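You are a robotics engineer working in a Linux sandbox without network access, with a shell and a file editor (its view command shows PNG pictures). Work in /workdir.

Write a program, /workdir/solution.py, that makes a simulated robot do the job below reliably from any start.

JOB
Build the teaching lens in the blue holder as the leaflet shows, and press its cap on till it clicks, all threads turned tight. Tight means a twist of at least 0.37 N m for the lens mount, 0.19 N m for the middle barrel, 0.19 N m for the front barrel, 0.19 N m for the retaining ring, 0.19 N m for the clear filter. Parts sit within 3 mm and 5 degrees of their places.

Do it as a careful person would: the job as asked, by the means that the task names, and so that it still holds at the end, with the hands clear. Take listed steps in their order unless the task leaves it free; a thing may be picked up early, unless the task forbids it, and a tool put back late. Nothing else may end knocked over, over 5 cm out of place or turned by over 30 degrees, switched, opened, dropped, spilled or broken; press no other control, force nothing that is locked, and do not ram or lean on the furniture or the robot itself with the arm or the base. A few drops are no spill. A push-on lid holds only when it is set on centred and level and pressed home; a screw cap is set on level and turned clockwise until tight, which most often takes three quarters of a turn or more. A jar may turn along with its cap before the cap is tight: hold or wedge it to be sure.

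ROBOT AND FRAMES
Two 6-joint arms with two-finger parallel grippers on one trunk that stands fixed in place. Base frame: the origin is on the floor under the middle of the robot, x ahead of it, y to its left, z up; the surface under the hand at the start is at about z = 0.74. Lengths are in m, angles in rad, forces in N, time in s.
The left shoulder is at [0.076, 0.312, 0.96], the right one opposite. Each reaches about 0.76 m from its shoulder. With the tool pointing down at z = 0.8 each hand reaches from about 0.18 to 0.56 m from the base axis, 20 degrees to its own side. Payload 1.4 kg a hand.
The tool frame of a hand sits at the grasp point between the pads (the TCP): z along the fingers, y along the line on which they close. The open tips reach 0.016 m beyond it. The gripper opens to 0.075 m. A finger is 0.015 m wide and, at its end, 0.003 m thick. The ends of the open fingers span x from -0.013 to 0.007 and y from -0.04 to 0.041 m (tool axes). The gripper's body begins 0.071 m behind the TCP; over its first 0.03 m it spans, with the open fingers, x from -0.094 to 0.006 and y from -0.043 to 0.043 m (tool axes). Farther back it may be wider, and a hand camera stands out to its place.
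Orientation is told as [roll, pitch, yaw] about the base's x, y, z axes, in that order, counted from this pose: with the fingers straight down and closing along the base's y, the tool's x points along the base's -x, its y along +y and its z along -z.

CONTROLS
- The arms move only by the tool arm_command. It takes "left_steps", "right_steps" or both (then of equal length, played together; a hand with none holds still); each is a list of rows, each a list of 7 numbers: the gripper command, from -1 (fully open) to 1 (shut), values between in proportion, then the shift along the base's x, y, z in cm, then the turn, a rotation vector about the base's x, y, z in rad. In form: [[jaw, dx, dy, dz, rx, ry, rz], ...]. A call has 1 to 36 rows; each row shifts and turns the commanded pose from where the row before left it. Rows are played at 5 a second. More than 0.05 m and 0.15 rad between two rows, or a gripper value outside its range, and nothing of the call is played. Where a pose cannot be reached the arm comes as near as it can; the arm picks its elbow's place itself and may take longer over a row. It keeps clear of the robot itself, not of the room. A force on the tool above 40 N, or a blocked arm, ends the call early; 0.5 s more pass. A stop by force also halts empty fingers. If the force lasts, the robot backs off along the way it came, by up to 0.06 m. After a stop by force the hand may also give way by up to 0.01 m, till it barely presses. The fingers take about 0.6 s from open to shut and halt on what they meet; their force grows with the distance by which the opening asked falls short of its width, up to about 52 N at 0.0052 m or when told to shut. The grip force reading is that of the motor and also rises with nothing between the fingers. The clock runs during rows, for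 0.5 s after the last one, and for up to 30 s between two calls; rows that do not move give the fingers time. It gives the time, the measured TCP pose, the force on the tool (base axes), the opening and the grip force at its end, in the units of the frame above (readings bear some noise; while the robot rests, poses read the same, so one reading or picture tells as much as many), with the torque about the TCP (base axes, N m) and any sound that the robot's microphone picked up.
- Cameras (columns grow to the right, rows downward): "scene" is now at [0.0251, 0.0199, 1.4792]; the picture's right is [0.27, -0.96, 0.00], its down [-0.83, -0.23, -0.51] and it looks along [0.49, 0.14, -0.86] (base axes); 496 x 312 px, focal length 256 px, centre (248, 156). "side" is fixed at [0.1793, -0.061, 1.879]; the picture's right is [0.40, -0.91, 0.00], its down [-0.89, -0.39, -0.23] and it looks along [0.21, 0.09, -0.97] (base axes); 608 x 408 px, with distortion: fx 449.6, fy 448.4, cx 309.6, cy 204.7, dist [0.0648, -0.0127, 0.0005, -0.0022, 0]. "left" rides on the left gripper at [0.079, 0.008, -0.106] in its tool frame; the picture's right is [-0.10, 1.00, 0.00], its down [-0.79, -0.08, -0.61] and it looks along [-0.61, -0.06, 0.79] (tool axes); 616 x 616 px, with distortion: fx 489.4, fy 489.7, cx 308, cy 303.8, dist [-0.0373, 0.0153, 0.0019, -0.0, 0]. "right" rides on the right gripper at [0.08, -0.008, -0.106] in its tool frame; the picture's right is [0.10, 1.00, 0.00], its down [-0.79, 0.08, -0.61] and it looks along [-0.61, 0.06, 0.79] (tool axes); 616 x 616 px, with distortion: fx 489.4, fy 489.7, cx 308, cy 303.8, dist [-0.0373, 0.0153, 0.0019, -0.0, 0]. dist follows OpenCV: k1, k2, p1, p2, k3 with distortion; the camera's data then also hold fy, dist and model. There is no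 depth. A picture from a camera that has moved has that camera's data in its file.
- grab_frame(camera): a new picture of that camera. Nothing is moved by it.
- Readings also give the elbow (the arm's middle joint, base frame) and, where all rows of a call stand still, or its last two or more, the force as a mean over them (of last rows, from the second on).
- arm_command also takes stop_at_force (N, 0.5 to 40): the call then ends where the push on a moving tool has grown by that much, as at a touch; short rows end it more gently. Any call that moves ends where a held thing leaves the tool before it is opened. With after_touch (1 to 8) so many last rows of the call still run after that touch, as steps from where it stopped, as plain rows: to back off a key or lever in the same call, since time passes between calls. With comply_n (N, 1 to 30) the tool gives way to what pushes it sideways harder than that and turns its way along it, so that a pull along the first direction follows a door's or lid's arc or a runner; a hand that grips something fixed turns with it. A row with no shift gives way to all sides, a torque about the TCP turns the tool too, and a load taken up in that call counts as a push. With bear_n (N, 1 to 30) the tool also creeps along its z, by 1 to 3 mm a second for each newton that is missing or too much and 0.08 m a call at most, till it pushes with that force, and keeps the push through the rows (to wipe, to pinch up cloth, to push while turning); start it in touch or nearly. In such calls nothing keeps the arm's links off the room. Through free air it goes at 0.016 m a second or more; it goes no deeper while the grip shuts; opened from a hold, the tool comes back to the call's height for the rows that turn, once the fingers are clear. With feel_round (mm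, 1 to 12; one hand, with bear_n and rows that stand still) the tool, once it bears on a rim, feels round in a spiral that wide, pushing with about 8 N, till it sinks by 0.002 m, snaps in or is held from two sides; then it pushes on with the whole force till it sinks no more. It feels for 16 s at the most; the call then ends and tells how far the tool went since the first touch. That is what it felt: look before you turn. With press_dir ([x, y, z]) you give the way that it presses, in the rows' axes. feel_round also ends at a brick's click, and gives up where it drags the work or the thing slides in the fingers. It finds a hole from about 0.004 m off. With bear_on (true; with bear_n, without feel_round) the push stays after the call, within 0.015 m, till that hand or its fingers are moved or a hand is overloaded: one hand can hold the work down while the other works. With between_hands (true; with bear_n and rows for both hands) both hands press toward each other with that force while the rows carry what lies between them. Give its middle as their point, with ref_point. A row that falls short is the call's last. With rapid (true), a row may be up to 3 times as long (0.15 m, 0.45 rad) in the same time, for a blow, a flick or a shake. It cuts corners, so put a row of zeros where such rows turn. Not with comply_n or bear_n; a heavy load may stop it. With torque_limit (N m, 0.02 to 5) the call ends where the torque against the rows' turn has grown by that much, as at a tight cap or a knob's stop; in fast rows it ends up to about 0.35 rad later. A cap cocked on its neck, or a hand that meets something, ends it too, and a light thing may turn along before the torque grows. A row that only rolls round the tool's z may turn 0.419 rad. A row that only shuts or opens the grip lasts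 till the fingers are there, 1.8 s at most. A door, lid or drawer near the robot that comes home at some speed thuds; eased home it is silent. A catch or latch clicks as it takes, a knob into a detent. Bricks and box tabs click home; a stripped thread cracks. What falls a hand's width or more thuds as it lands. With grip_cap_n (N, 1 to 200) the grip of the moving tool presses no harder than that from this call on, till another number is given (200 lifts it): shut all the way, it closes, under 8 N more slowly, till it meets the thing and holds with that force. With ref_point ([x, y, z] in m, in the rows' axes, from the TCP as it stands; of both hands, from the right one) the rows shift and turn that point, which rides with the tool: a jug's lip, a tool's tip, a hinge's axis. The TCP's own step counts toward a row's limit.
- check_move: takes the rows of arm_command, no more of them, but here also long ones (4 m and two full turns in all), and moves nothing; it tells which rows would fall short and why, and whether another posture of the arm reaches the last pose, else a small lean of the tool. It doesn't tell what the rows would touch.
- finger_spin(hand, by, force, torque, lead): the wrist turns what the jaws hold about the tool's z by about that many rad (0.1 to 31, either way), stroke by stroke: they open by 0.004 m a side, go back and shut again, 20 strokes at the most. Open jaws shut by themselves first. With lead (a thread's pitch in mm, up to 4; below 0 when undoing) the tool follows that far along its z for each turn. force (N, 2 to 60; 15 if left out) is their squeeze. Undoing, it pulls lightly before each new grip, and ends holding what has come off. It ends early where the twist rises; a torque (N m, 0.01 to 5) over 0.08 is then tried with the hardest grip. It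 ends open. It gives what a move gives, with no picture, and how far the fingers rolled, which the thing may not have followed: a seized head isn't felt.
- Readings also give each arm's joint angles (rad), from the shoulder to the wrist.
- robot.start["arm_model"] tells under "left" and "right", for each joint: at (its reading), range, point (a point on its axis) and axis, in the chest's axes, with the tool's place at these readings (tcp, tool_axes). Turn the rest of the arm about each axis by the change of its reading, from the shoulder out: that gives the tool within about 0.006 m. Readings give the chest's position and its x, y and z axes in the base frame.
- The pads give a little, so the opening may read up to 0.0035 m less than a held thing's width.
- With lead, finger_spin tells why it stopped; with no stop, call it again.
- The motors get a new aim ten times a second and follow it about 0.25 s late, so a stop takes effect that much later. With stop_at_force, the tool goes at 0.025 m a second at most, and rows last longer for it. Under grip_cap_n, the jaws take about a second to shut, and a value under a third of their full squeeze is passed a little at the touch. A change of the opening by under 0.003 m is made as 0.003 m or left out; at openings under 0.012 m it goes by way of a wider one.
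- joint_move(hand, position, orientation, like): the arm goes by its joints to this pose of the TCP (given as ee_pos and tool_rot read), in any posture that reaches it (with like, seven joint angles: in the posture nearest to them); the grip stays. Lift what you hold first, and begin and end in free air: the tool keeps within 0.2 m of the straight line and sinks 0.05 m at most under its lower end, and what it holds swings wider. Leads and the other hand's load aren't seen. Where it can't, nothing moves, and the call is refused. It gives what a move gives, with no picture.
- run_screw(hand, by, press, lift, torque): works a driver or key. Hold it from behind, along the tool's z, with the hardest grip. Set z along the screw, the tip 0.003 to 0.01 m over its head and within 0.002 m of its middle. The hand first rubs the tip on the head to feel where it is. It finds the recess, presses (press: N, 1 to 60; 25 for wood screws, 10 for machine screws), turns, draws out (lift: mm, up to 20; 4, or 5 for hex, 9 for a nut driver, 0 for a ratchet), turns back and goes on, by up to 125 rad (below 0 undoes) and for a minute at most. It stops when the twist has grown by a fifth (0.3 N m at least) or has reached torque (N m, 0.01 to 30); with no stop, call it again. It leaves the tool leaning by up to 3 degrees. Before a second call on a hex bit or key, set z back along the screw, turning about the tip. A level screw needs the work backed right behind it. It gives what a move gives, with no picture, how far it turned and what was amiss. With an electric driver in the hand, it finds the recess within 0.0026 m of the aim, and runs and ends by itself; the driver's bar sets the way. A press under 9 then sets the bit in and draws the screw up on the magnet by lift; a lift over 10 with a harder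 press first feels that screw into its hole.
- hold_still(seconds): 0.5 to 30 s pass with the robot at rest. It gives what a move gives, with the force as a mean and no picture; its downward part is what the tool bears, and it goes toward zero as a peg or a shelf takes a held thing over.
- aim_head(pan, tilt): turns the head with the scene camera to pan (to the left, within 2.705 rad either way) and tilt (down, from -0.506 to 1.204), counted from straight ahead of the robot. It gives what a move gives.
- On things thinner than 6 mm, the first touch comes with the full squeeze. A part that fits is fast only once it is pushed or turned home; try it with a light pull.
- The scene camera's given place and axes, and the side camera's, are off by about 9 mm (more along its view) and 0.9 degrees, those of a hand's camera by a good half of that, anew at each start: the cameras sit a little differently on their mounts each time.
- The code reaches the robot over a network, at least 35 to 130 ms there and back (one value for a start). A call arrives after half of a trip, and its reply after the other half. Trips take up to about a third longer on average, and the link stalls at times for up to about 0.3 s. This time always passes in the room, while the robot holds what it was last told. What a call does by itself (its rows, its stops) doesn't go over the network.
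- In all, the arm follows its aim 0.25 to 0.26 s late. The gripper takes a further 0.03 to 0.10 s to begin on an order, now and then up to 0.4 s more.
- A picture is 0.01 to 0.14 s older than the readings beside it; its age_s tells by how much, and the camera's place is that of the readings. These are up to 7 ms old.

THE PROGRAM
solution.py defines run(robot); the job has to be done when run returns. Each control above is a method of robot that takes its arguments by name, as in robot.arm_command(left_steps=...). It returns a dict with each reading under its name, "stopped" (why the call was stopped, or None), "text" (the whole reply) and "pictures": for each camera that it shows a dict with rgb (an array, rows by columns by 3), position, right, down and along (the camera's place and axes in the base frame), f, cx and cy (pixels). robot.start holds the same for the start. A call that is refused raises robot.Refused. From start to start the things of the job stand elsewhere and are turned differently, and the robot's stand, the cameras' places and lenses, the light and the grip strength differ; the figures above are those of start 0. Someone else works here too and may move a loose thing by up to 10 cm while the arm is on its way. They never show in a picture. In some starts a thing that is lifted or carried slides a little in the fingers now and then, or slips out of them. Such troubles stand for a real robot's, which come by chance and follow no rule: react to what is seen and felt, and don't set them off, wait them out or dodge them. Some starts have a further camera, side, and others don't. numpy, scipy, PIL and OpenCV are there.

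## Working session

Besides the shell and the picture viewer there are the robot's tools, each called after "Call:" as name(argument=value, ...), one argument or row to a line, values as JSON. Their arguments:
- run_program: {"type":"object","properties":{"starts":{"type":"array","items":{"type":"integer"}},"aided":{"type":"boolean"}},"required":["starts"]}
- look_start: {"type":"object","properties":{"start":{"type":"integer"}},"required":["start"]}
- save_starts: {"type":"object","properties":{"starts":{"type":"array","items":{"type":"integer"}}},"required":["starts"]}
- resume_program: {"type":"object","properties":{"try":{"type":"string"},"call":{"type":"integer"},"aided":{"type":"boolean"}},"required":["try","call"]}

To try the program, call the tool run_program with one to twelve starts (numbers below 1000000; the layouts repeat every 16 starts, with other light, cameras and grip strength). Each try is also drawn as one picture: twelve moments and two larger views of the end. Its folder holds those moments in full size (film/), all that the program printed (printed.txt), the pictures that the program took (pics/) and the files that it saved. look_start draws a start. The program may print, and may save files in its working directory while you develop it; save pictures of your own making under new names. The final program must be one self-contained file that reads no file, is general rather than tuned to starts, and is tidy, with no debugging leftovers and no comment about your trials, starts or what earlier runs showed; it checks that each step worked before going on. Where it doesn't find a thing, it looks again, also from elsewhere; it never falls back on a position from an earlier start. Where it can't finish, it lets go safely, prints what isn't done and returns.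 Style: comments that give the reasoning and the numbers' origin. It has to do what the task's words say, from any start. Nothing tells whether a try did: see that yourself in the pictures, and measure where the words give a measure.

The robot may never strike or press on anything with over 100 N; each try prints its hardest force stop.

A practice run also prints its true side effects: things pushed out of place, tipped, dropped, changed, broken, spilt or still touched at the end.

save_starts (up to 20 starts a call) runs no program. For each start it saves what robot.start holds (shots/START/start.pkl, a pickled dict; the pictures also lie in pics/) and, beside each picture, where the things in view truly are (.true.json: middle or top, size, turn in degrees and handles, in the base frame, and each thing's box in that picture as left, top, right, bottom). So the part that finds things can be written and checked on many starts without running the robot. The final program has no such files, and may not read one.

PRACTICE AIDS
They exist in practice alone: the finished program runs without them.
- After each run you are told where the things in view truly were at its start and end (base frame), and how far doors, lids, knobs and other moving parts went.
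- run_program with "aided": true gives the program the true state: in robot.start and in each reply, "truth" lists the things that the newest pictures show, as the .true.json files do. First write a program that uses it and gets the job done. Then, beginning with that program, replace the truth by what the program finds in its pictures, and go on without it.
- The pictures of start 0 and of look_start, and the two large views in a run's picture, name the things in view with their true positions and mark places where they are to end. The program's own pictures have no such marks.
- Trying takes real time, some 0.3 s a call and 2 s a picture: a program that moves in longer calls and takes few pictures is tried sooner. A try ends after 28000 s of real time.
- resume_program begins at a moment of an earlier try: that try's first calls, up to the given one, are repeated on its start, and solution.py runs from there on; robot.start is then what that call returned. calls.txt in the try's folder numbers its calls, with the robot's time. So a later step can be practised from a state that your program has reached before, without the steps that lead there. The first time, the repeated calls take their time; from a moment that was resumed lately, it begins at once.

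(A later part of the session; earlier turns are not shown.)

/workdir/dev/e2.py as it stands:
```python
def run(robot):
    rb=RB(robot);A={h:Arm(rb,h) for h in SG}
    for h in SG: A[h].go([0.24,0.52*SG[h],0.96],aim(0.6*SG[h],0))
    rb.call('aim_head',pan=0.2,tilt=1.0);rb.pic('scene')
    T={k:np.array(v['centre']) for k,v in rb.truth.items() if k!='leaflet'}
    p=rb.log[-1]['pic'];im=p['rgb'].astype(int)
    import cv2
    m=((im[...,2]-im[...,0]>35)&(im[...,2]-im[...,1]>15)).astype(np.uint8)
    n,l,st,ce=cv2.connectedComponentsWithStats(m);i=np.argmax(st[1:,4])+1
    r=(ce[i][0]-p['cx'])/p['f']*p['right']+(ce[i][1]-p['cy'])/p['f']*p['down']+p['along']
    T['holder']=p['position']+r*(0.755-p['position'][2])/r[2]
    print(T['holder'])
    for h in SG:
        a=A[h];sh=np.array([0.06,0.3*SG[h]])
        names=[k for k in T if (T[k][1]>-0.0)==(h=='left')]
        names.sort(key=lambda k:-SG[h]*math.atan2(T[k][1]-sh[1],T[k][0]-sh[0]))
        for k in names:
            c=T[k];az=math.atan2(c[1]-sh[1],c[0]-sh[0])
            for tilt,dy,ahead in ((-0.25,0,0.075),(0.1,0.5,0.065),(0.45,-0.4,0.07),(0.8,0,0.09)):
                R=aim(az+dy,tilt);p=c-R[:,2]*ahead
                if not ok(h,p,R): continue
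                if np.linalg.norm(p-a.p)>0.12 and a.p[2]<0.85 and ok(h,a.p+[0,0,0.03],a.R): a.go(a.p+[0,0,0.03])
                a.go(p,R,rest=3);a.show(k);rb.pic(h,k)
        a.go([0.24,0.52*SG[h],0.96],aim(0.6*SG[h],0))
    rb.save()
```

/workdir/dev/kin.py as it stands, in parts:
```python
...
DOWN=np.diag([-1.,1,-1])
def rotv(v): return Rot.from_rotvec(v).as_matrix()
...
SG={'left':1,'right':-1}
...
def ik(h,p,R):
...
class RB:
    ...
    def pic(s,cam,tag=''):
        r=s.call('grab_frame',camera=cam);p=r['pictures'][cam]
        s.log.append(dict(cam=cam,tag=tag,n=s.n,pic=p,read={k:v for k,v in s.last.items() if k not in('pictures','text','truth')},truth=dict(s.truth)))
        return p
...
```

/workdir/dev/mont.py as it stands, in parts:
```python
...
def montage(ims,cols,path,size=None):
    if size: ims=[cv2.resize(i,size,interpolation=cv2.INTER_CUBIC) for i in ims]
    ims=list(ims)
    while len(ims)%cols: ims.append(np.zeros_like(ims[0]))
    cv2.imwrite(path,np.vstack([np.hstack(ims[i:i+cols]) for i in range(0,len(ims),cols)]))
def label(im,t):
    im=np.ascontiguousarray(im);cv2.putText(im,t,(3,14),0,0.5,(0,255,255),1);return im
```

View /workdir/v/a.png

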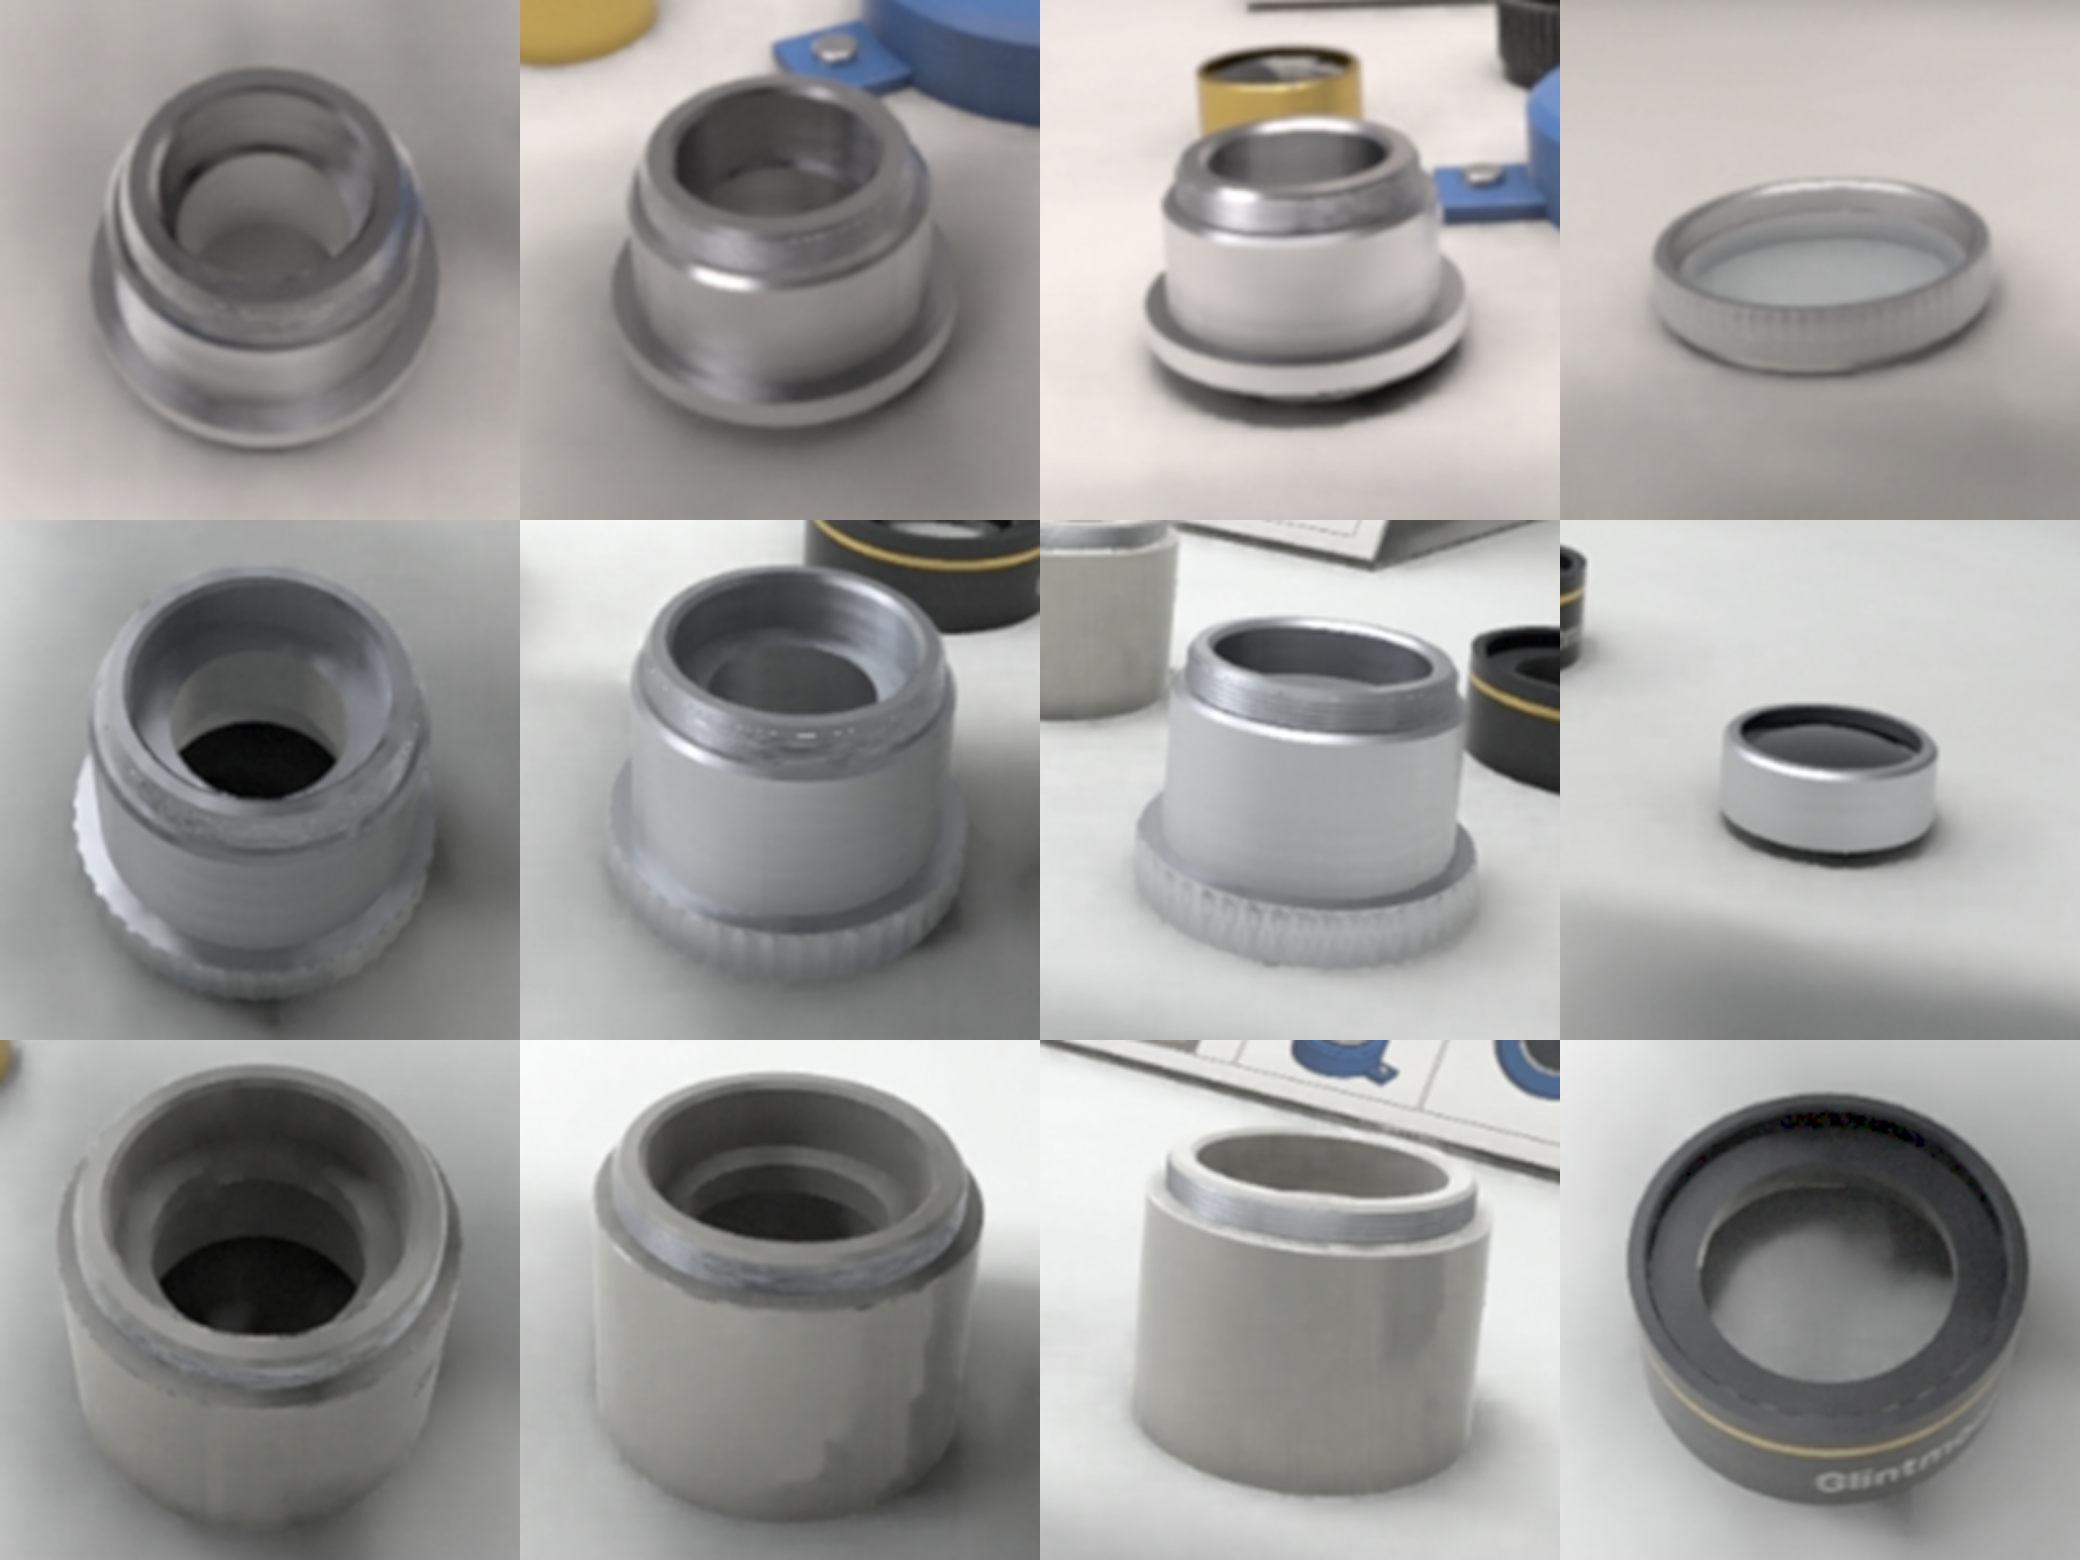

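```bash
cd /workdir/dev; cat > vis0.py <<'EOF'
import numpy as np, cv2
from kin import rotv, logr
def frame_of(a):
    x=np.cross([0,1.,0] if abs(a[1])<0.9 else [1.,0,0],a);x/=np.linalg.norm(x);return np.column_stack([x,np.cross(a,x),a])
class View:
    def __init__(s,pic):
        s.rgb=pic['rgb'];s.fx=pic['f'];s.fy=pic.get('fy',pic['f']);s.cx=pic['cx'];s.cy=pic['cy']
        s.dist=np.array(pic.get('dist',np.zeros(5)),float)
        s.R=np.column_stack([pic['right'],pic['down'],pic['along']]);u,_,v=np.linalg.svd(s.R);s.R=u@v;s.p=np.array(pic['position'])
        s.im=cv2.GaussianBlur(s.rgb.astype(np.float32),(0,0),0.6);s.h,s.w=s.im.shape[:2];s.mask=None;s._o=None
    def project(s,X):
        x=X[...,0]/X[...,2];y=X[...,1]/X[...,2];r=x*x+y*y;k1,k2,p1,p2,k3=s.dist;g=1+r*(k1+r*(k2+r*k3))
        return np.stack([s.fx*(x*g+2*p1*x*y+p2*(r+2*x*x))+s.cx,s.fy*(y*g+p1*(r+2*y*y)+2*p2*x*y)+s.cy],-1)
    def ray(s,uv):
        K=np.array([[s.fx,0,s.cx],[0,s.fy,s.cy],[0,0,1]]);n=cv2.undistortPoints(np.array(uv,float).reshape(-1,1,2),K,s.dist).reshape(-1,2)
        return np.column_stack([n,np.ones(len(n))])
    def orient(s):
        if s._o is None:
            g=cv2.GaussianBlur(np.sqrt(s.im+4),(0,0),0.8);gx=cv2.Sobel(g,cv2.CV_32F,1,0)/8;gy=cv2.Sobel(g,cv2.CV_32F,0,1)/8
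            a=(gx*gx).mean(2);b=(gx*gy).mean(2);c=(gy*gy).mean(2);n=a+c+0.07**2
            s._o=np.dstack([(a-c)/n,2*b/n])
        return s._o
def hidden(X,eye,slabs):
    """X, eye in the part's frame"""
    d=eye-X;out=np.zeros(len(X),bool);dz=np.where(abs(d[:,2])<1e-9,1e-9,d[:,2])
    A=(d[:,:2]**2).sum(1)+1e-12;B=(d[:,:2]*X[:,:2]).sum(1);C=(X[:,:2]**2).sum(1)
    for ri,ro,z0,z1 in slabs:
        ta=(z0-X[:,2])/dz;tb=(z1-X[:,2])/dz;t0=np.maximum(np.minimum(ta,tb),0);t1=np.minimum(np.maximum(ta,tb),1)
        f=lambda t:(A*t+2*B)*t+C
        out|=(t1>t0)&(f(np.clip(-B/A,t0,t1))<ro*ro)&(np.maximum(f(t0),f(t1))>ri*ri)
    return out
def samples(m,v,c,a,gap=3.0):
    """visible edge points (camera frame), tangents, edge ids, radial dirs"""
    F=frame_of(a);eye=-F.T@c;k=v.fx/np.linalg.norm(c)/gap;P=[];T=[];I=[];U=[]
    az=np.arctan2(eye[1],eye[0]);ed=np.hypot(eye[0],eye[1])
    for i,e in enumerate(m['edges']):
        r=e[0]*1e-3
        if len(e)==2:
            n=max(12,int(2*np.pi*r*k));t=az+(np.arange(n)+.5)*2*np.pi/n;u=np.column_stack([np.cos(t),np.sin(t),0*t])
            P.append(u*r+[0,0,e[1]*1e-3]);T.append(np.column_stack([-u[:,1],u[:,0],0*t]))
        else:
            if ed<r*1.3: continue
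            n=max(1,int((e[2]-e[1])*1e-3*k*ed/np.linalg.norm(eye)));z=(e[1]+(e[2]-e[1])*(np.arange(n)+.5)/n)*1e-3
            t=az+np.repeat([-1,1],n)*np.arccos(r/ed);u=np.column_stack([np.cos(t),np.sin(t),0*t])
            P.append(u*r+np.outer(np.tile(z,2),[0,0,1]));T.append(np.outer(np.repeat([-1,1],n),[0,0,1.]))
        I.append(np.full(len(u),i));U.append(u)
    P,T,I,U=map(np.concatenate,(P,T,I,U))
    k=~hidden(P,eye,np.array(m['slabs'])*1e-3+np.array([1,-1,1,-1])*m.get('shrink',0.5)*1e-3)
    X=P[k]@F.T+c;T=T[k]@F.T;I=I[k];U=U[k]@F.T
    uv=v.project(X);t=v.project(X+T*1e-4)-uv;t/=np.linalg.norm(t,axis=1)[:,None]+1e-12
    k=(X[:,2]>0.02)&(uv[:,0]>4)&(uv[:,1]>4)&(uv[:,0]<v.w-5)&(uv[:,1]<v.h-5)
    if v.mask is not None: k[k]=v.mask[uv[k,1].round().astype(int),uv[k,0].round().astype(int)]==0
    return X[k],uv[k],t[k],I[k],U[k]
def search(v,uv,t,R):
    o=v.orient();o=cv2.copyMakeBorder(o,R,R,R,R,cv2.BORDER_CONSTANT);S=np.zeros((2*R+1,2*R+1),np.float32)
    c2=t[:,1]**2-t[:,0]**2;s2=-2*t[:,0]*t[:,1]
    for (x,y),a,b in zip(uv.round().astype(int),c2,s2):
        w=o[y:y+2*R+1,x:x+2*R+1];S+=a*w[...,0]+b*w[...,1]
    S/=max(len(uv),1);j=np.unravel_index(S.argmax(),S.shape);return S[j],np.array([j[1]-R,j[0]-R],float)
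def measure(v,uv,t,R):
    n=np.column_stack([t[:,1],-t[:,0]]);s=np.arange(-R-1,R+1.01,0.5)
    G=uv[:,None]+n[:,None]*s[None,:,None];pr=0
    for o in(-1.2,0,1.2):
        g=(G+t[:,None]*o).astype(np.float32);pr=pr+cv2.remap(v.im,g[...,0],g[...,1],cv2.INTER_CUBIC,borderMode=cv2.BORDER_REPLICATE)/3
    d=pr[:,2:]-pr[:,:-2];mag=np.sqrt((d*d).mean(2));s=s[1:-1]
    rel=mag/np.sqrt(pr[:,1:-1].mean(2)+4)/2
    pk=(mag[:,1:-1]>=mag[:,:-2])&(mag[:,1:-1]>mag[:,2:])
    q=rel[:,1:-1]**2/(rel[:,1:-1]**2+0.15**2)
    sc=pk*q*np.exp(-0.5*(s[1:-1]/(0.6*R))**2);j=sc.argmax(1);i=np.arange(len(j))
    a,b,c=mag[i,j],mag[i,j+1],mag[i,j+2]
    off=s[j+1]+0.5*np.clip(0.5*(a-c)/np.minimum(a-2*b+c,-1e-6),-.5,.5)
    return n,off,q[i,j]*pk[i,j]
def dproj(v,X,n):
    z=X[:,2];return np.column_stack([v.fx*n[:,0]/z,v.fy*n[:,1]/z,-(v.fx*n[:,0]*X[:,0]+v.fy*n[:,1]*X[:,1])/z**2])
def fit(m,v,c,a,ranges=(5,4,3,3,2,2,2),sig=(0.01,0.03),a0=None):
    c0=c.copy();a0=a.copy() if a0 is None else a0
    for R in ranges:
        X,uv,t,I,U=samples(m,v,c,a)
        if len(X)<10: return None
        n,off,q=measure(v,uv,t,R);g=dproj(v,X,n);F=frame_of(a)
        J=np.column_stack([g,np.cross(X-c,g)@F[:,:2]])
        Pw=np.array([1/sig[0]**2]*3+[1/sig[1]**2]*2);e0=np.r_[c0-c,F[:,:2].T@np.cross(a,a0)];d=np.zeros(5)
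        for k in range(4):
            r=off-J@d;w=q/(1+(r/(0.3*R))**2)**2*0.5;H=(J.T*w)@J;d=np.linalg.solve(H+np.diag(Pw),J.T@(w*off)+Pw*e0)
        c=c+d[:3];a=rotv(F[:,:2]@d[3:])@a
    r=off-J@d
    return dict(c=c,a=a,H=H,J=J,r=r,w=w,q=q,I=I,uv=uv,n=n,off=off,g=g,U=U,score=float(np.mean(q*np.exp(-0.5*(r/0.7)**2))))
def find(m,v,c,a,R=40,scales=(0.92,0.96,1,1.04,1.08),**k):
    best=[]
    for s in scales:
        X,uv,t,I,U=samples(m,v,c*s,a,4)
        if len(X)<10: continue
        sc,d=search(v,uv,t,R);r=v.ray(v.project(c)+d)[0];c1=r/np.linalg.norm(r)*np.linalg.norm(c)*s
        w=np.cross(c,c1)/np.linalg.norm(c)/np.linalg.norm(c1)
        best.append((sc,c1,rotv(w)@a))
    best.sort(key=lambda b:-b[0]);F=[f for f in(fit(m,v,b[1],b[2],**k) for b in best[:3]) if f]
    return max(F,key=lambda f:f['score']) if F else None
def draw(m,v,c,a,Z=3,half=95,gamma=0.7,ids=False):
    X,uv,t,I,U=samples(m,v,c,a,4);ce=(uv.max(0)+uv.min(0))/2 if len(uv) else np.array([300,300]);half=half or (uv.max(0)-uv.min(0)).max()/2+8
    N=int(Z) if Z>50 else int(2*half*Z);Z=N/2/half
    M=np.array([[-Z,0,N/2+Z*ce[0]],[0,-Z,N/2+Z*ce[1]]])
    im=cv2.warpAffine((255*(v.rgb[...,::-1]/255.)**gamma).astype(np.uint8),M,(N,N),flags=cv2.INTER_CUBIC)
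    col=[(0,0,255),(0,200,0),(255,0,0),(0,200,255),(255,0,255),(255,255,0)]
    for p,i in zip(uv,I): cv2.circle(im,tuple((16*(M@[*p,1])).round().astype(int)),20,col[i%6],-1,cv2.LINE_AA,4)
    return im
EOF
cat > models0.py <<'EOF'
def ring(ri,ro,h,zb=0,low=True):
    return dict(slabs=[(ri,ro,zb,h)],edges=[(ro,h),(ri,h),(ro,zb),(ro,zb+1,h-1)]+([(ri,zb)] if low else []))
def cell(ri,ro,h,zb=0):
    m=ring(ri,ro,h,zb,False);m['slabs'].append((-1,ri,zb,h-3));return m
M={
'holder':dict(slabs=[(-1,50,0,14),(21.5,50,14,22),(21.5,45,22,25),(21.5,30,25,27)],edges=[(50,0),(50,22),(45,25),(30,27),(21.5,27),(21.5,16),(50,5,21)]),
'lens mount':dict(slabs=[(12,21,0,6),(12,27,6,10),(15.5,23,10,27),(15.5,20.5,27,34),(12,16,10,20)],edges=[(15.5,34),(20,34),(23,27),(23,10),(27,10),(27,6),(12,20),(23,11,26),(20.5,28,33)]),
'middle barrel':dict(slabs=[(21,28.5,0,7),(21,24.5,7,12),(13,24.5,12,28),(18.5,24.5,28,33),(18.5,22.5,33,40)],edges=[(18.5,40),(22,40),(24.5,33),(24.5,7),(28.3,7),(28.3,0),(13,28),(13,14),(24.5,8,32),(22.5,34,39)]),
'front barrel':dict(slabs=[(23,29,0,20),(16,29,20,31),(21.5,29,31,38),(21.5,26,38,44)],edges=[(21.5,44),(25.5,44),(29,37.5),(29,0),(16,31),(16,20),(29,1,36),(26,38),(21.5,31)]),
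'small lens cell':cell(13,15,24),'large lens cell':cell(19,21,20),'flat lens cell':cell(15.5,18,15,2),'iris unit':cell(14,18,18),
'aperture ring':ring(24,28.5,17.5),'focus ring':ring(25,29,24),
'retaining ring':dict(slabs=[(26.5,29,0,22),(18.5,26.5,14,18)],edges=[(29,22),(26.5,22),(29,0),(29,1,21),(18.5,18),(18.5,14),(29,15.5),(29,14)]),
'clear filter':dict(slabs=[(25,28,2,10),(23,26,0,4)],edges=[(28,10),(25,10),(28,2.5),(23,4),(28,3,9)]),
'front cap':dict(slabs=[(-1,28.3,3,12),(-1,25,0,3)],edges=[(28.3,12),(28.3,4),(28.3,5,11)]),
}
EOF
cat > t4.py <<'EOF'
from kin import *;from vis0 import *;from mont import *;from models0 import M
import sys
obs=[]
for run in ('004_start13','004_start14'):
  L=pickle.load(open(f'../runs/{run}/log.pkl','rb'))
  for e in L:
    if e['cam']=='scene':continue
    v=View(e['pic']);k=e['tag']
    P=np.r_[e['truth'][k]['centre'][:2],0.74] if k!='holder' else (np.array([0.523,0.25,0.74]) if '13' in run else np.array([0.512,0.128,0.74]))
    c=v.R.T@(P-v.p);a=v.R[2]
    f=find(M[k],v,c,a,R=50)
    if f is None: continue
    obs.append((k,v,f,run))
    print(run[-2:],e['cam'],k,'%.2f'%f['score'],(v.R@(f['c']-c)*1000).round(1),np.degrees(v.R@np.cross(a,f['a'])).round(1)[:2]) if 0 else 0
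obs.sort(key=lambda o:o[0])
pickle.dump(obs,open('obs0.pkl','wb'))
ims=[label(draw(M[k],v,f['c'],f['a'],Z=250,half=None),'%s %.2f'%(k[:8],f['score'])) for k,v,f,_ in obs]
montage(ims,9,'../v/a.png')
EOF
time python3 t4.py
```

```text
real	0m12.053s
user	0m9.859s
sys	0m2.077s
```

View /workdir/v/a.png

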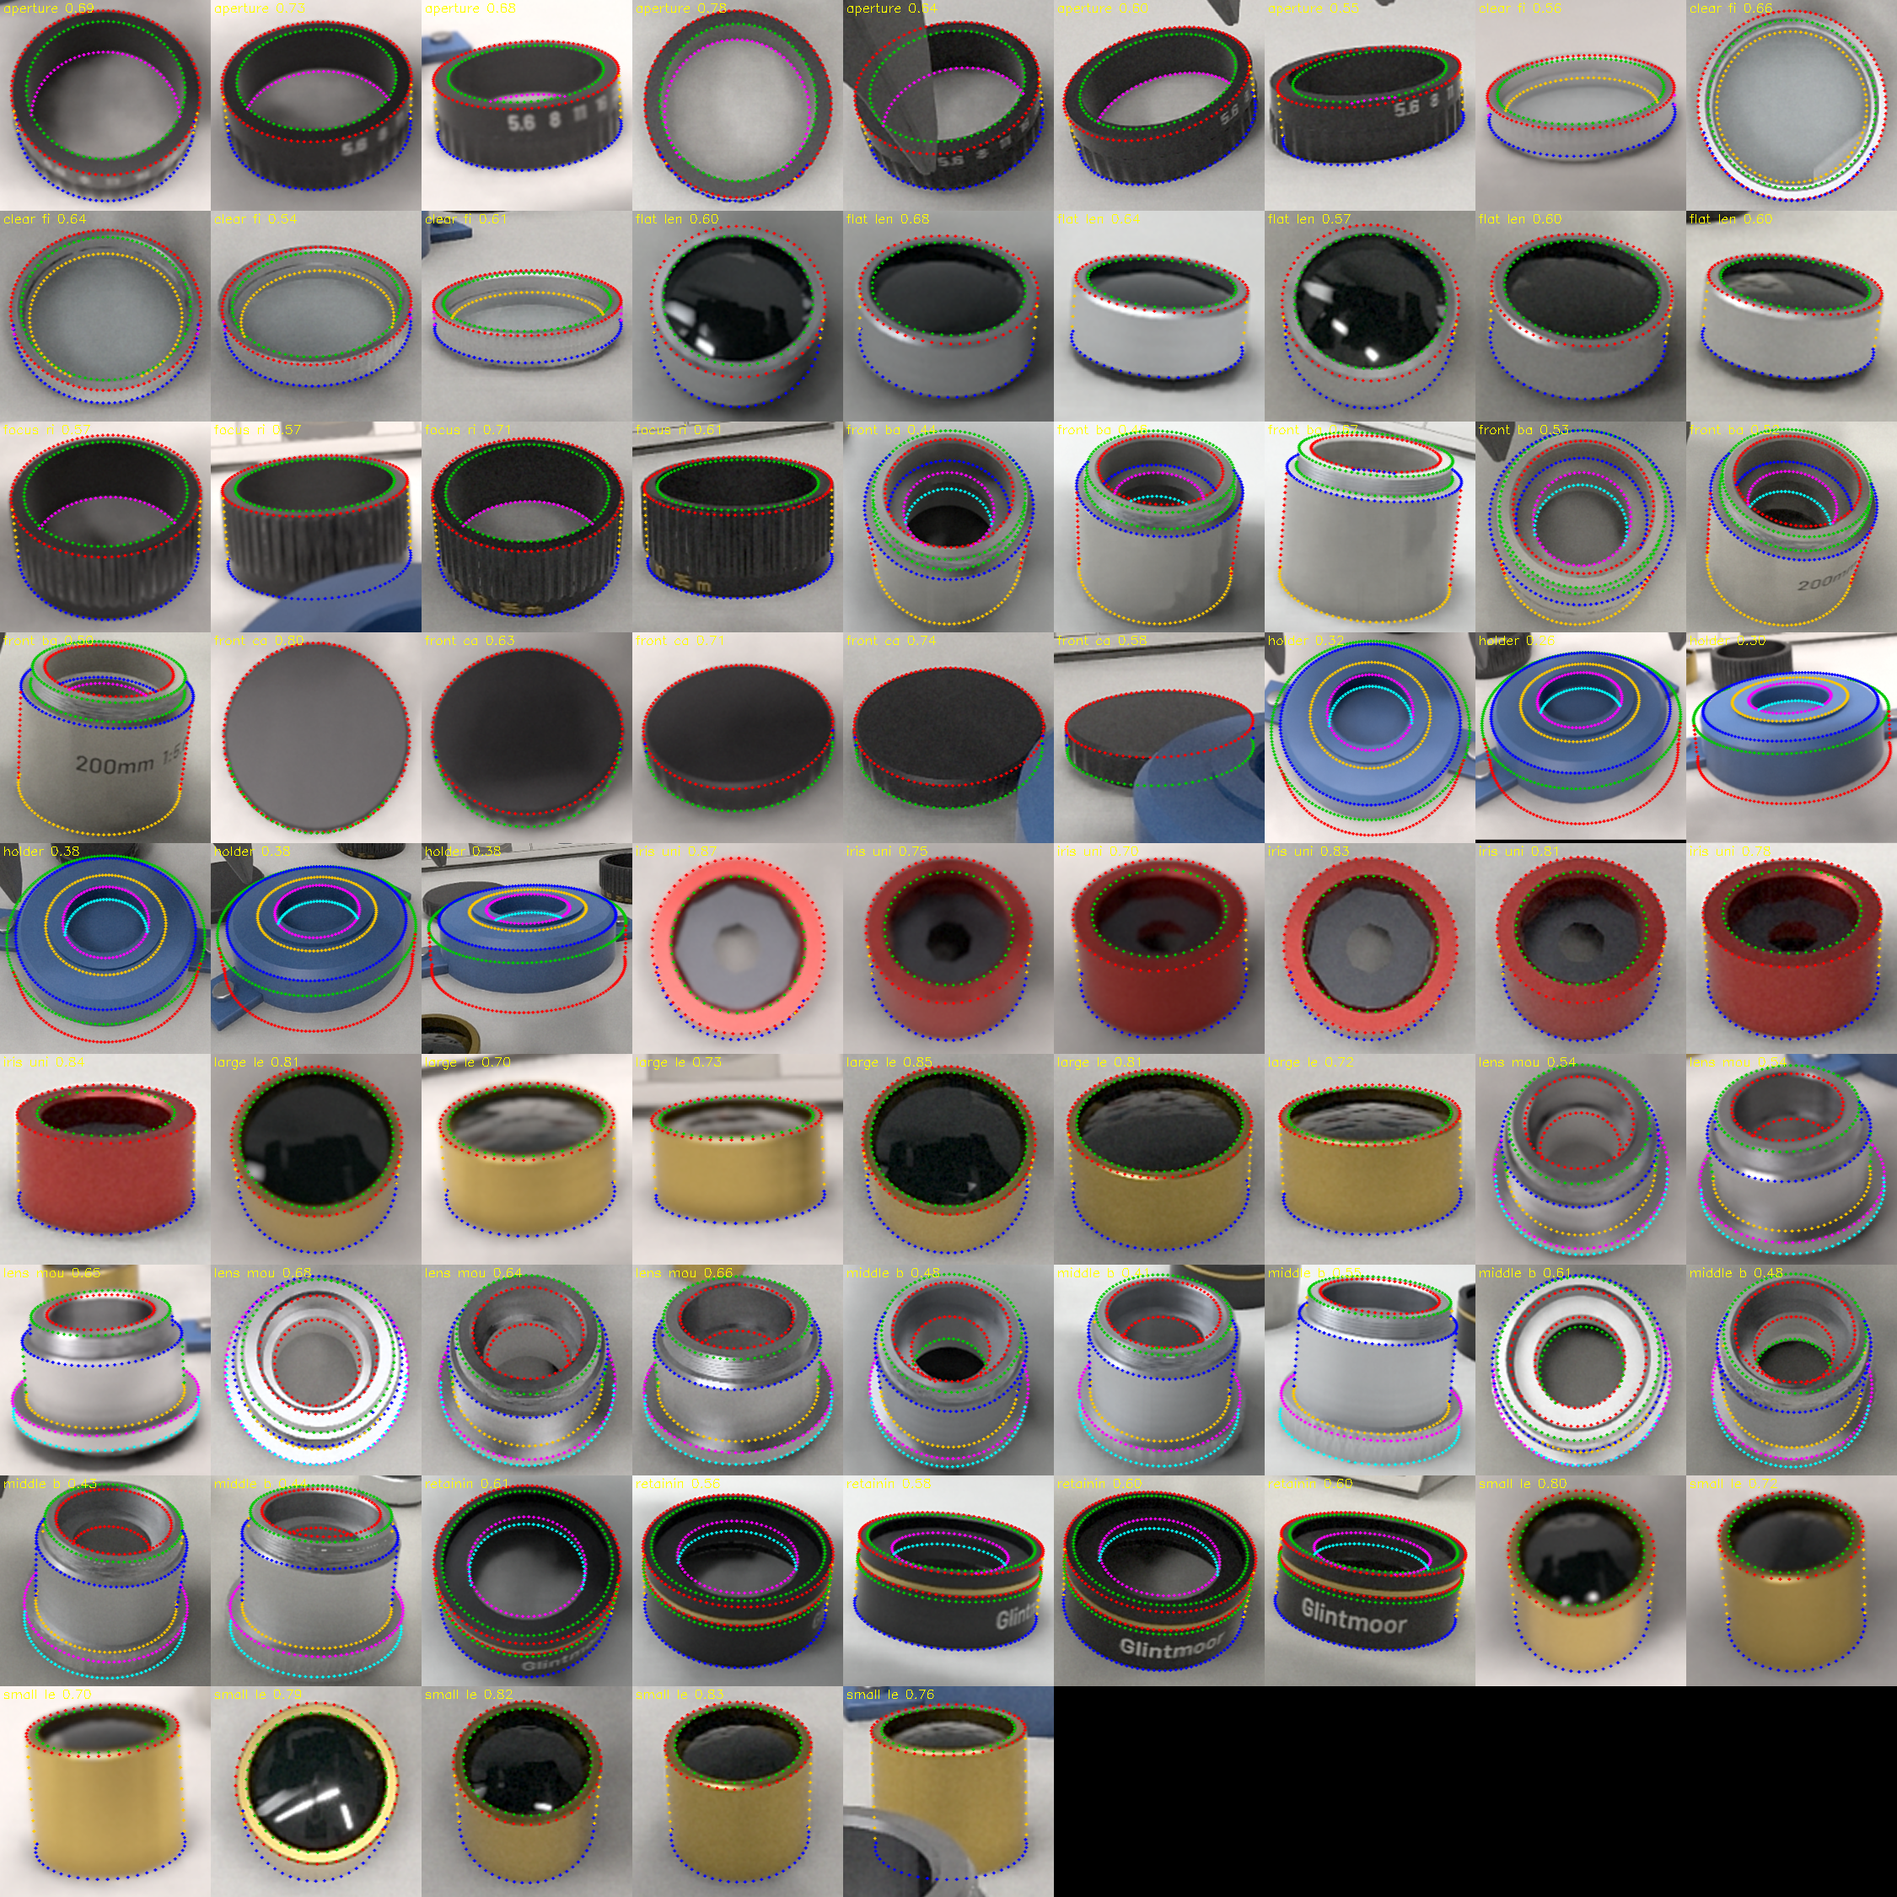

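```bash
cd /workdir/dev; cat > refine.py <<'EOF'
from kin import *;from vis0 import *;from mont import *
import copy
def refine(m,obs,fixed,ranges=(4,4,3,3,2,2,2,2),sig=(0.01,0.03)):
    """obs: list of [view,c,a]; fixed: set of (edge,0/1)"""
    m=copy.deepcopy(m);m['edges']=[list(e) for e in m['edges']];E=len(m['edges'])
    for R in ranges:
        H=np.zeros((2*E,2*E));b=np.zeros(2*E);sc=[]
        for o in obs:
            f=fit(m,o[0],o[1],o[2],ranges=(R,R),sig=sig)
            if f is None: continue
            o[1],o[2]=f['c'],f['a'];sc.append(f['score'])
            K=np.zeros((len(f['r']),2*E));i=np.arange(len(K))
            K[i,2*f['I']]=(f['g']*f['U']).sum(1)*1e-3;K[i,2*f['I']+1]=(f['g']@f['a'])*1e-3*np.array([len(m['edges'][j])==2 for j in f['I']])
            w=f['w'];J=f['J'];A=np.linalg.inv(f['H']+np.diag([1/sig[0]**2]*3+[1/sig[1]**2]*2));B=(K.T*w)@J
            H+=(K.T*w)@K-B@A@B.T;b+=K.T@(w*f['r'])-B@A@(J.T@(w*f['r']))
        D=np.full(2*E,8.);
        for e,k in fixed: D[2*e+k]=1e9
        d=np.linalg.solve(H+np.diag(D),b)*1.3
        for i,e in enumerate(m['edges']):
            e[0]+=d[2*i]
            if len(e)==2: e[1]+=d[2*i+1]
    m['edges']=[tuple(round(float(x),2) for x in e) for e in m['edges']]
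    return m,np.mean(sc)
EOF
cat > t5.py <<'EOF'
from refine import *;from models0 import M
obs=pickle.load(open('obs0.pkl','rb'))
M['holder']=dict(slabs=[(-1,45,0,14),(21,45,14,21),(21,41,21,24),(21,28,24,26)],edges=[(45,0),(45,21),(41,24),(28,26),(21,26),(21,16),(45,5,20),(28,24)])
M['middle barrel']['edges'][6:8]=[(13,30),(13,12)];M['front barrel']['edges'][4:6]=[(16,33),(16,18)];M['front barrel']['edges'][8]=(21.5,33)
M['retaining ring']['edges'][5]=(18.5,10)
FIX={'holder':[(0,0),(0,1)],'lens mount':[(4,0),(0,1)],'middle barrel':[(5,0),(0,1)],'front barrel':[(6,0),(0,1)]}
out={};ims=[]
for k in M:
    O=[[v,f['c'],f['a']] for kk,v,f,_ in obs if kk==k]
    if k=='holder':
        for o in O: f=find(M[k],o[0],o[1],o[2],R=20);o[1],o[2]=f['c'],f['a']
    fx=FIX.get(k,[(3,0),(0,1)] if len(M[k]['edges'][3:4]) and len(M[k]['edges'][3])==3 else [(0,0),(0,1)])
    m,s=refine(M[k],O,fx);out[k]=m;print(k,'%.2f'%s,m['edges'])
    if k in FIX or k in('retaining ring','clear filter'): ims+=[draw(m,*o,Z=330,half=None) for o in O[:5]]
pickle.dump(out,open('M1.pkl','wb'));montage(ims,5,'../v/a.png')
EOF
time python3 t5.py
```

```text
holder 0.65 [(45.0, 0.0), (45.39, 20.79), (42.3, 23.91), (28.86, 25.91), (20.94, 26.04), (20.05, 15.65), (45.27, 5.0, 20.0), (29.05, 24.1)]
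lens mount 0.80 [(15.23, 34.0), (19.37, 35.0), (22.94, 27.96), (22.98, 11.06), (27.0, 11.07), (26.99, 6.79), (12.89, 21.14), (23.04, 11.0, 26.0), (20.53, 28.0, 33.0)]
middle barrel 0.56 [(18.56, 40.0), (21.66, 39.56), (23.81, 33.01), (24.46, 7.8), (28.18, 8.02), (28.3, 0.73), (13.05, 29.4), (12.87, 11.87), (24.35, 8.0, 32.0), (22.28, 34.0, 39.0)]
front barrel 0.69 [(21.4, 44.0), (25.13, 44.96), (28.9, 38.86), (29.22, 0.85), (16.06, 32.89), (15.84, 17.88), (29.0, 1.0, 36.0), (26.15, 39.19), (21.44, 32.96)]
small lens cell 0.80 [(14.99, 24.0), (12.94, 24.41), (15.01, 0.5), (15.0, 1.0, 23.0)]
large lens cell 0.85 [(21.05, 20.0), (18.96, 20.54), (21.03, 0.73), (21.0, 1.0, 19.0)]
flat lens cell 0.81 [(17.24, 15.0), (15.39, 14.98), (17.98, 2.79), (18.0, 3.0, 14.0)]
iris unit 0.87 [(18.13, 18.0), (14.31, 18.13), (18.05, 0.47), (18.0, 1.0, 17.0)]
aperture ring 0.75 [(28.54, 17.5), (23.8, 17.54), (28.79, 0.01), (28.5, 1.0, 16.5), (23.83, 0.71)]
focus ring 0.75 [(28.3, 24.0), (24.71, 24.23), (27.76, -0.37), (29.0, 1.0, 23.0), (25.14, 0.55)]
retaining ring 0.70 [(29.07, 22.0), (26.77, 22.1), (29.08, 0.01), (29.0, 1.0, 21.0), (19.06, 16.99), (19.87, 8.45), (29.21, 15.96), (29.14, 14.22)]
clear filter 0.68 [(28.0, 10.0), (25.19, 9.47), (27.76, 1.64), (23.37, 3.47), (28.25, 3.0, 9.0)]
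front cap 0.70 [(28.3, 12.0), (28.5, 3.96), (28.94, 5.0, 11.0)]
real	0m4.155s
user	0m3.716s
sys	0m0.668s
```

View /workdir/v/a.png

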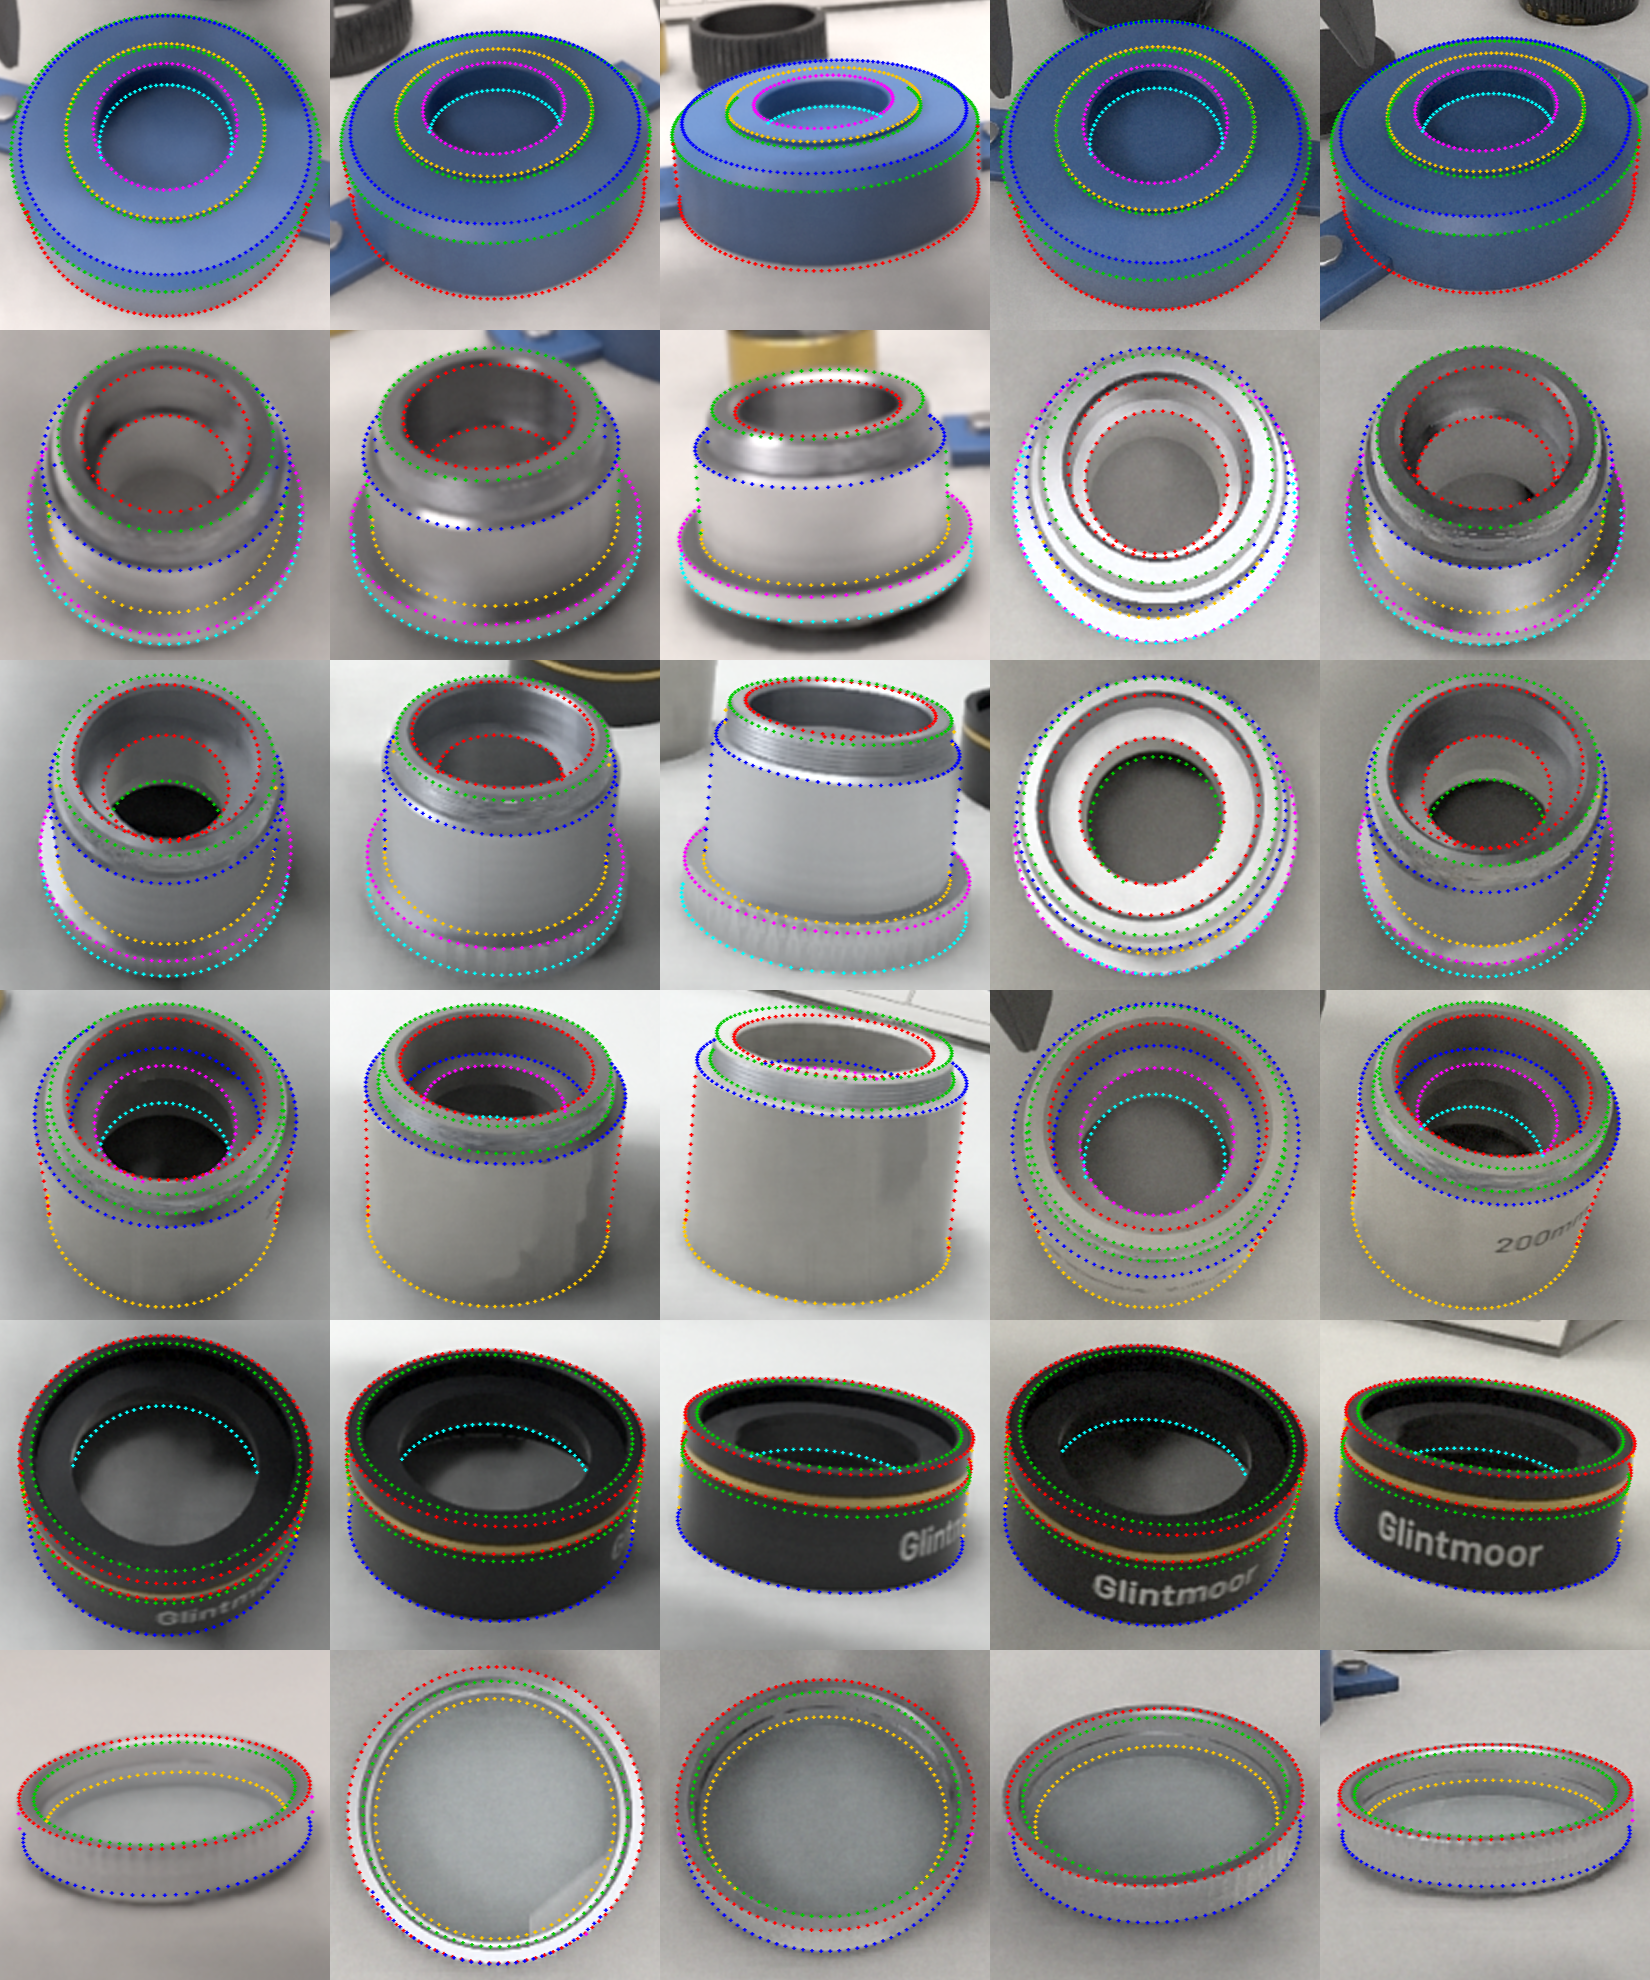

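```bash
cd /workdir/dev; cat > t6.py <<'EOF'
from kin import *
for run in ('004_start13','004_start14'):
  L=pickle.load(open(f'../runs/{run}/log.pkl','rb'))
  for h in SG:
    A=[];B=[]
    for e in L:
        if e['cam']!=h: continue
        d=e['read'];p=e['pic'];R=Rot.from_euler('xyz',d[h+'_tool_rot']).as_matrix()@DOWN
        A.append(np.r_[R.T@(p['position']-d[h+'_ee_pos']),R.T@p['right'],R.T@p['down'],R.T@p['along']])
        B.append(ik(h,np.array(d[h+'_ee_pos']),R)-np.array(d[h+'_joint angles'])[[0,1,3,4,5,6]])
    print(run,h,np.mean(A,0).round(5).tolist(),'\n',np.std(A,0),np.std(B,0),np.mean(B,0))
EOF
python3 t6.py
```

```text
004_start13 left [0.07847, 0.00718, -0.10705, -0.09791, 0.99521, -0.00083, -0.78644, -0.0779, -0.61274, -0.60985, -0.05934, 0.79027] 
 [0.0004 0.0004 0.0004 0.0007 0.0001 0.0008 0.0004 0.0007 0.0006 0.0006 0.0008 0.0004] [0.0006 0.001  0.0018 0.0013 0.0009 0.0008] [ 0.0001 -0.0001  0.0001  0.0002 -0.0003  0.    ]
004_start13 right [0.07942, -0.00732, -0.1063, 0.09711, 0.99526, -0.00033, -0.78646, 0.07654, -0.61288, -0.60994, 0.05976, 0.79017] 
 [0.0002 0.0001 0.0001 0.0005 0.0001 0.001  0.0003 0.0007 0.0004 0.0004 0.0008 0.0003] [0.0008 0.0015 0.0029 0.0017 0.001  0.0008] [ 0.0002 -0.0001 -0.0003 -0.0004  0.0001  0.    ]
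004_start14 left [0.0786, 0.00806, -0.10698, -0.09691, 0.99528, -1e-05, -0.78824, -0.07677, -0.61054, -0.60769, -0.05916, 0.79199] 
 [0.0003 0.0004 0.0004 0.0007 0.0001 0.0011 0.0004 0.001  0.0005 0.0005 0.0009 0.0004] [0.0006 0.001  0.0013 0.0012 0.0011 0.0007] [ 0.0002  0.0002  0.0001 -0.0001  0.0002  0.0002]
004_start14 right [0.07983, -0.00764, -0.10649, 0.09808, 0.99518, -0.0021, -0.788, 0.07638, -0.61097, -0.60785, 0.06157, 0.79167] 
 [0.0002 0.0001 0.0002 0.0004 0.     0.0007 0.0004 0.0006 0.0006 0.0005 0.0007 0.0004] [0.0004 0.0011 0.0015 0.001  0.0008 0.0006] [-0.      0.0003 -0.0004  0.0002  0.0009  0.0003]
```

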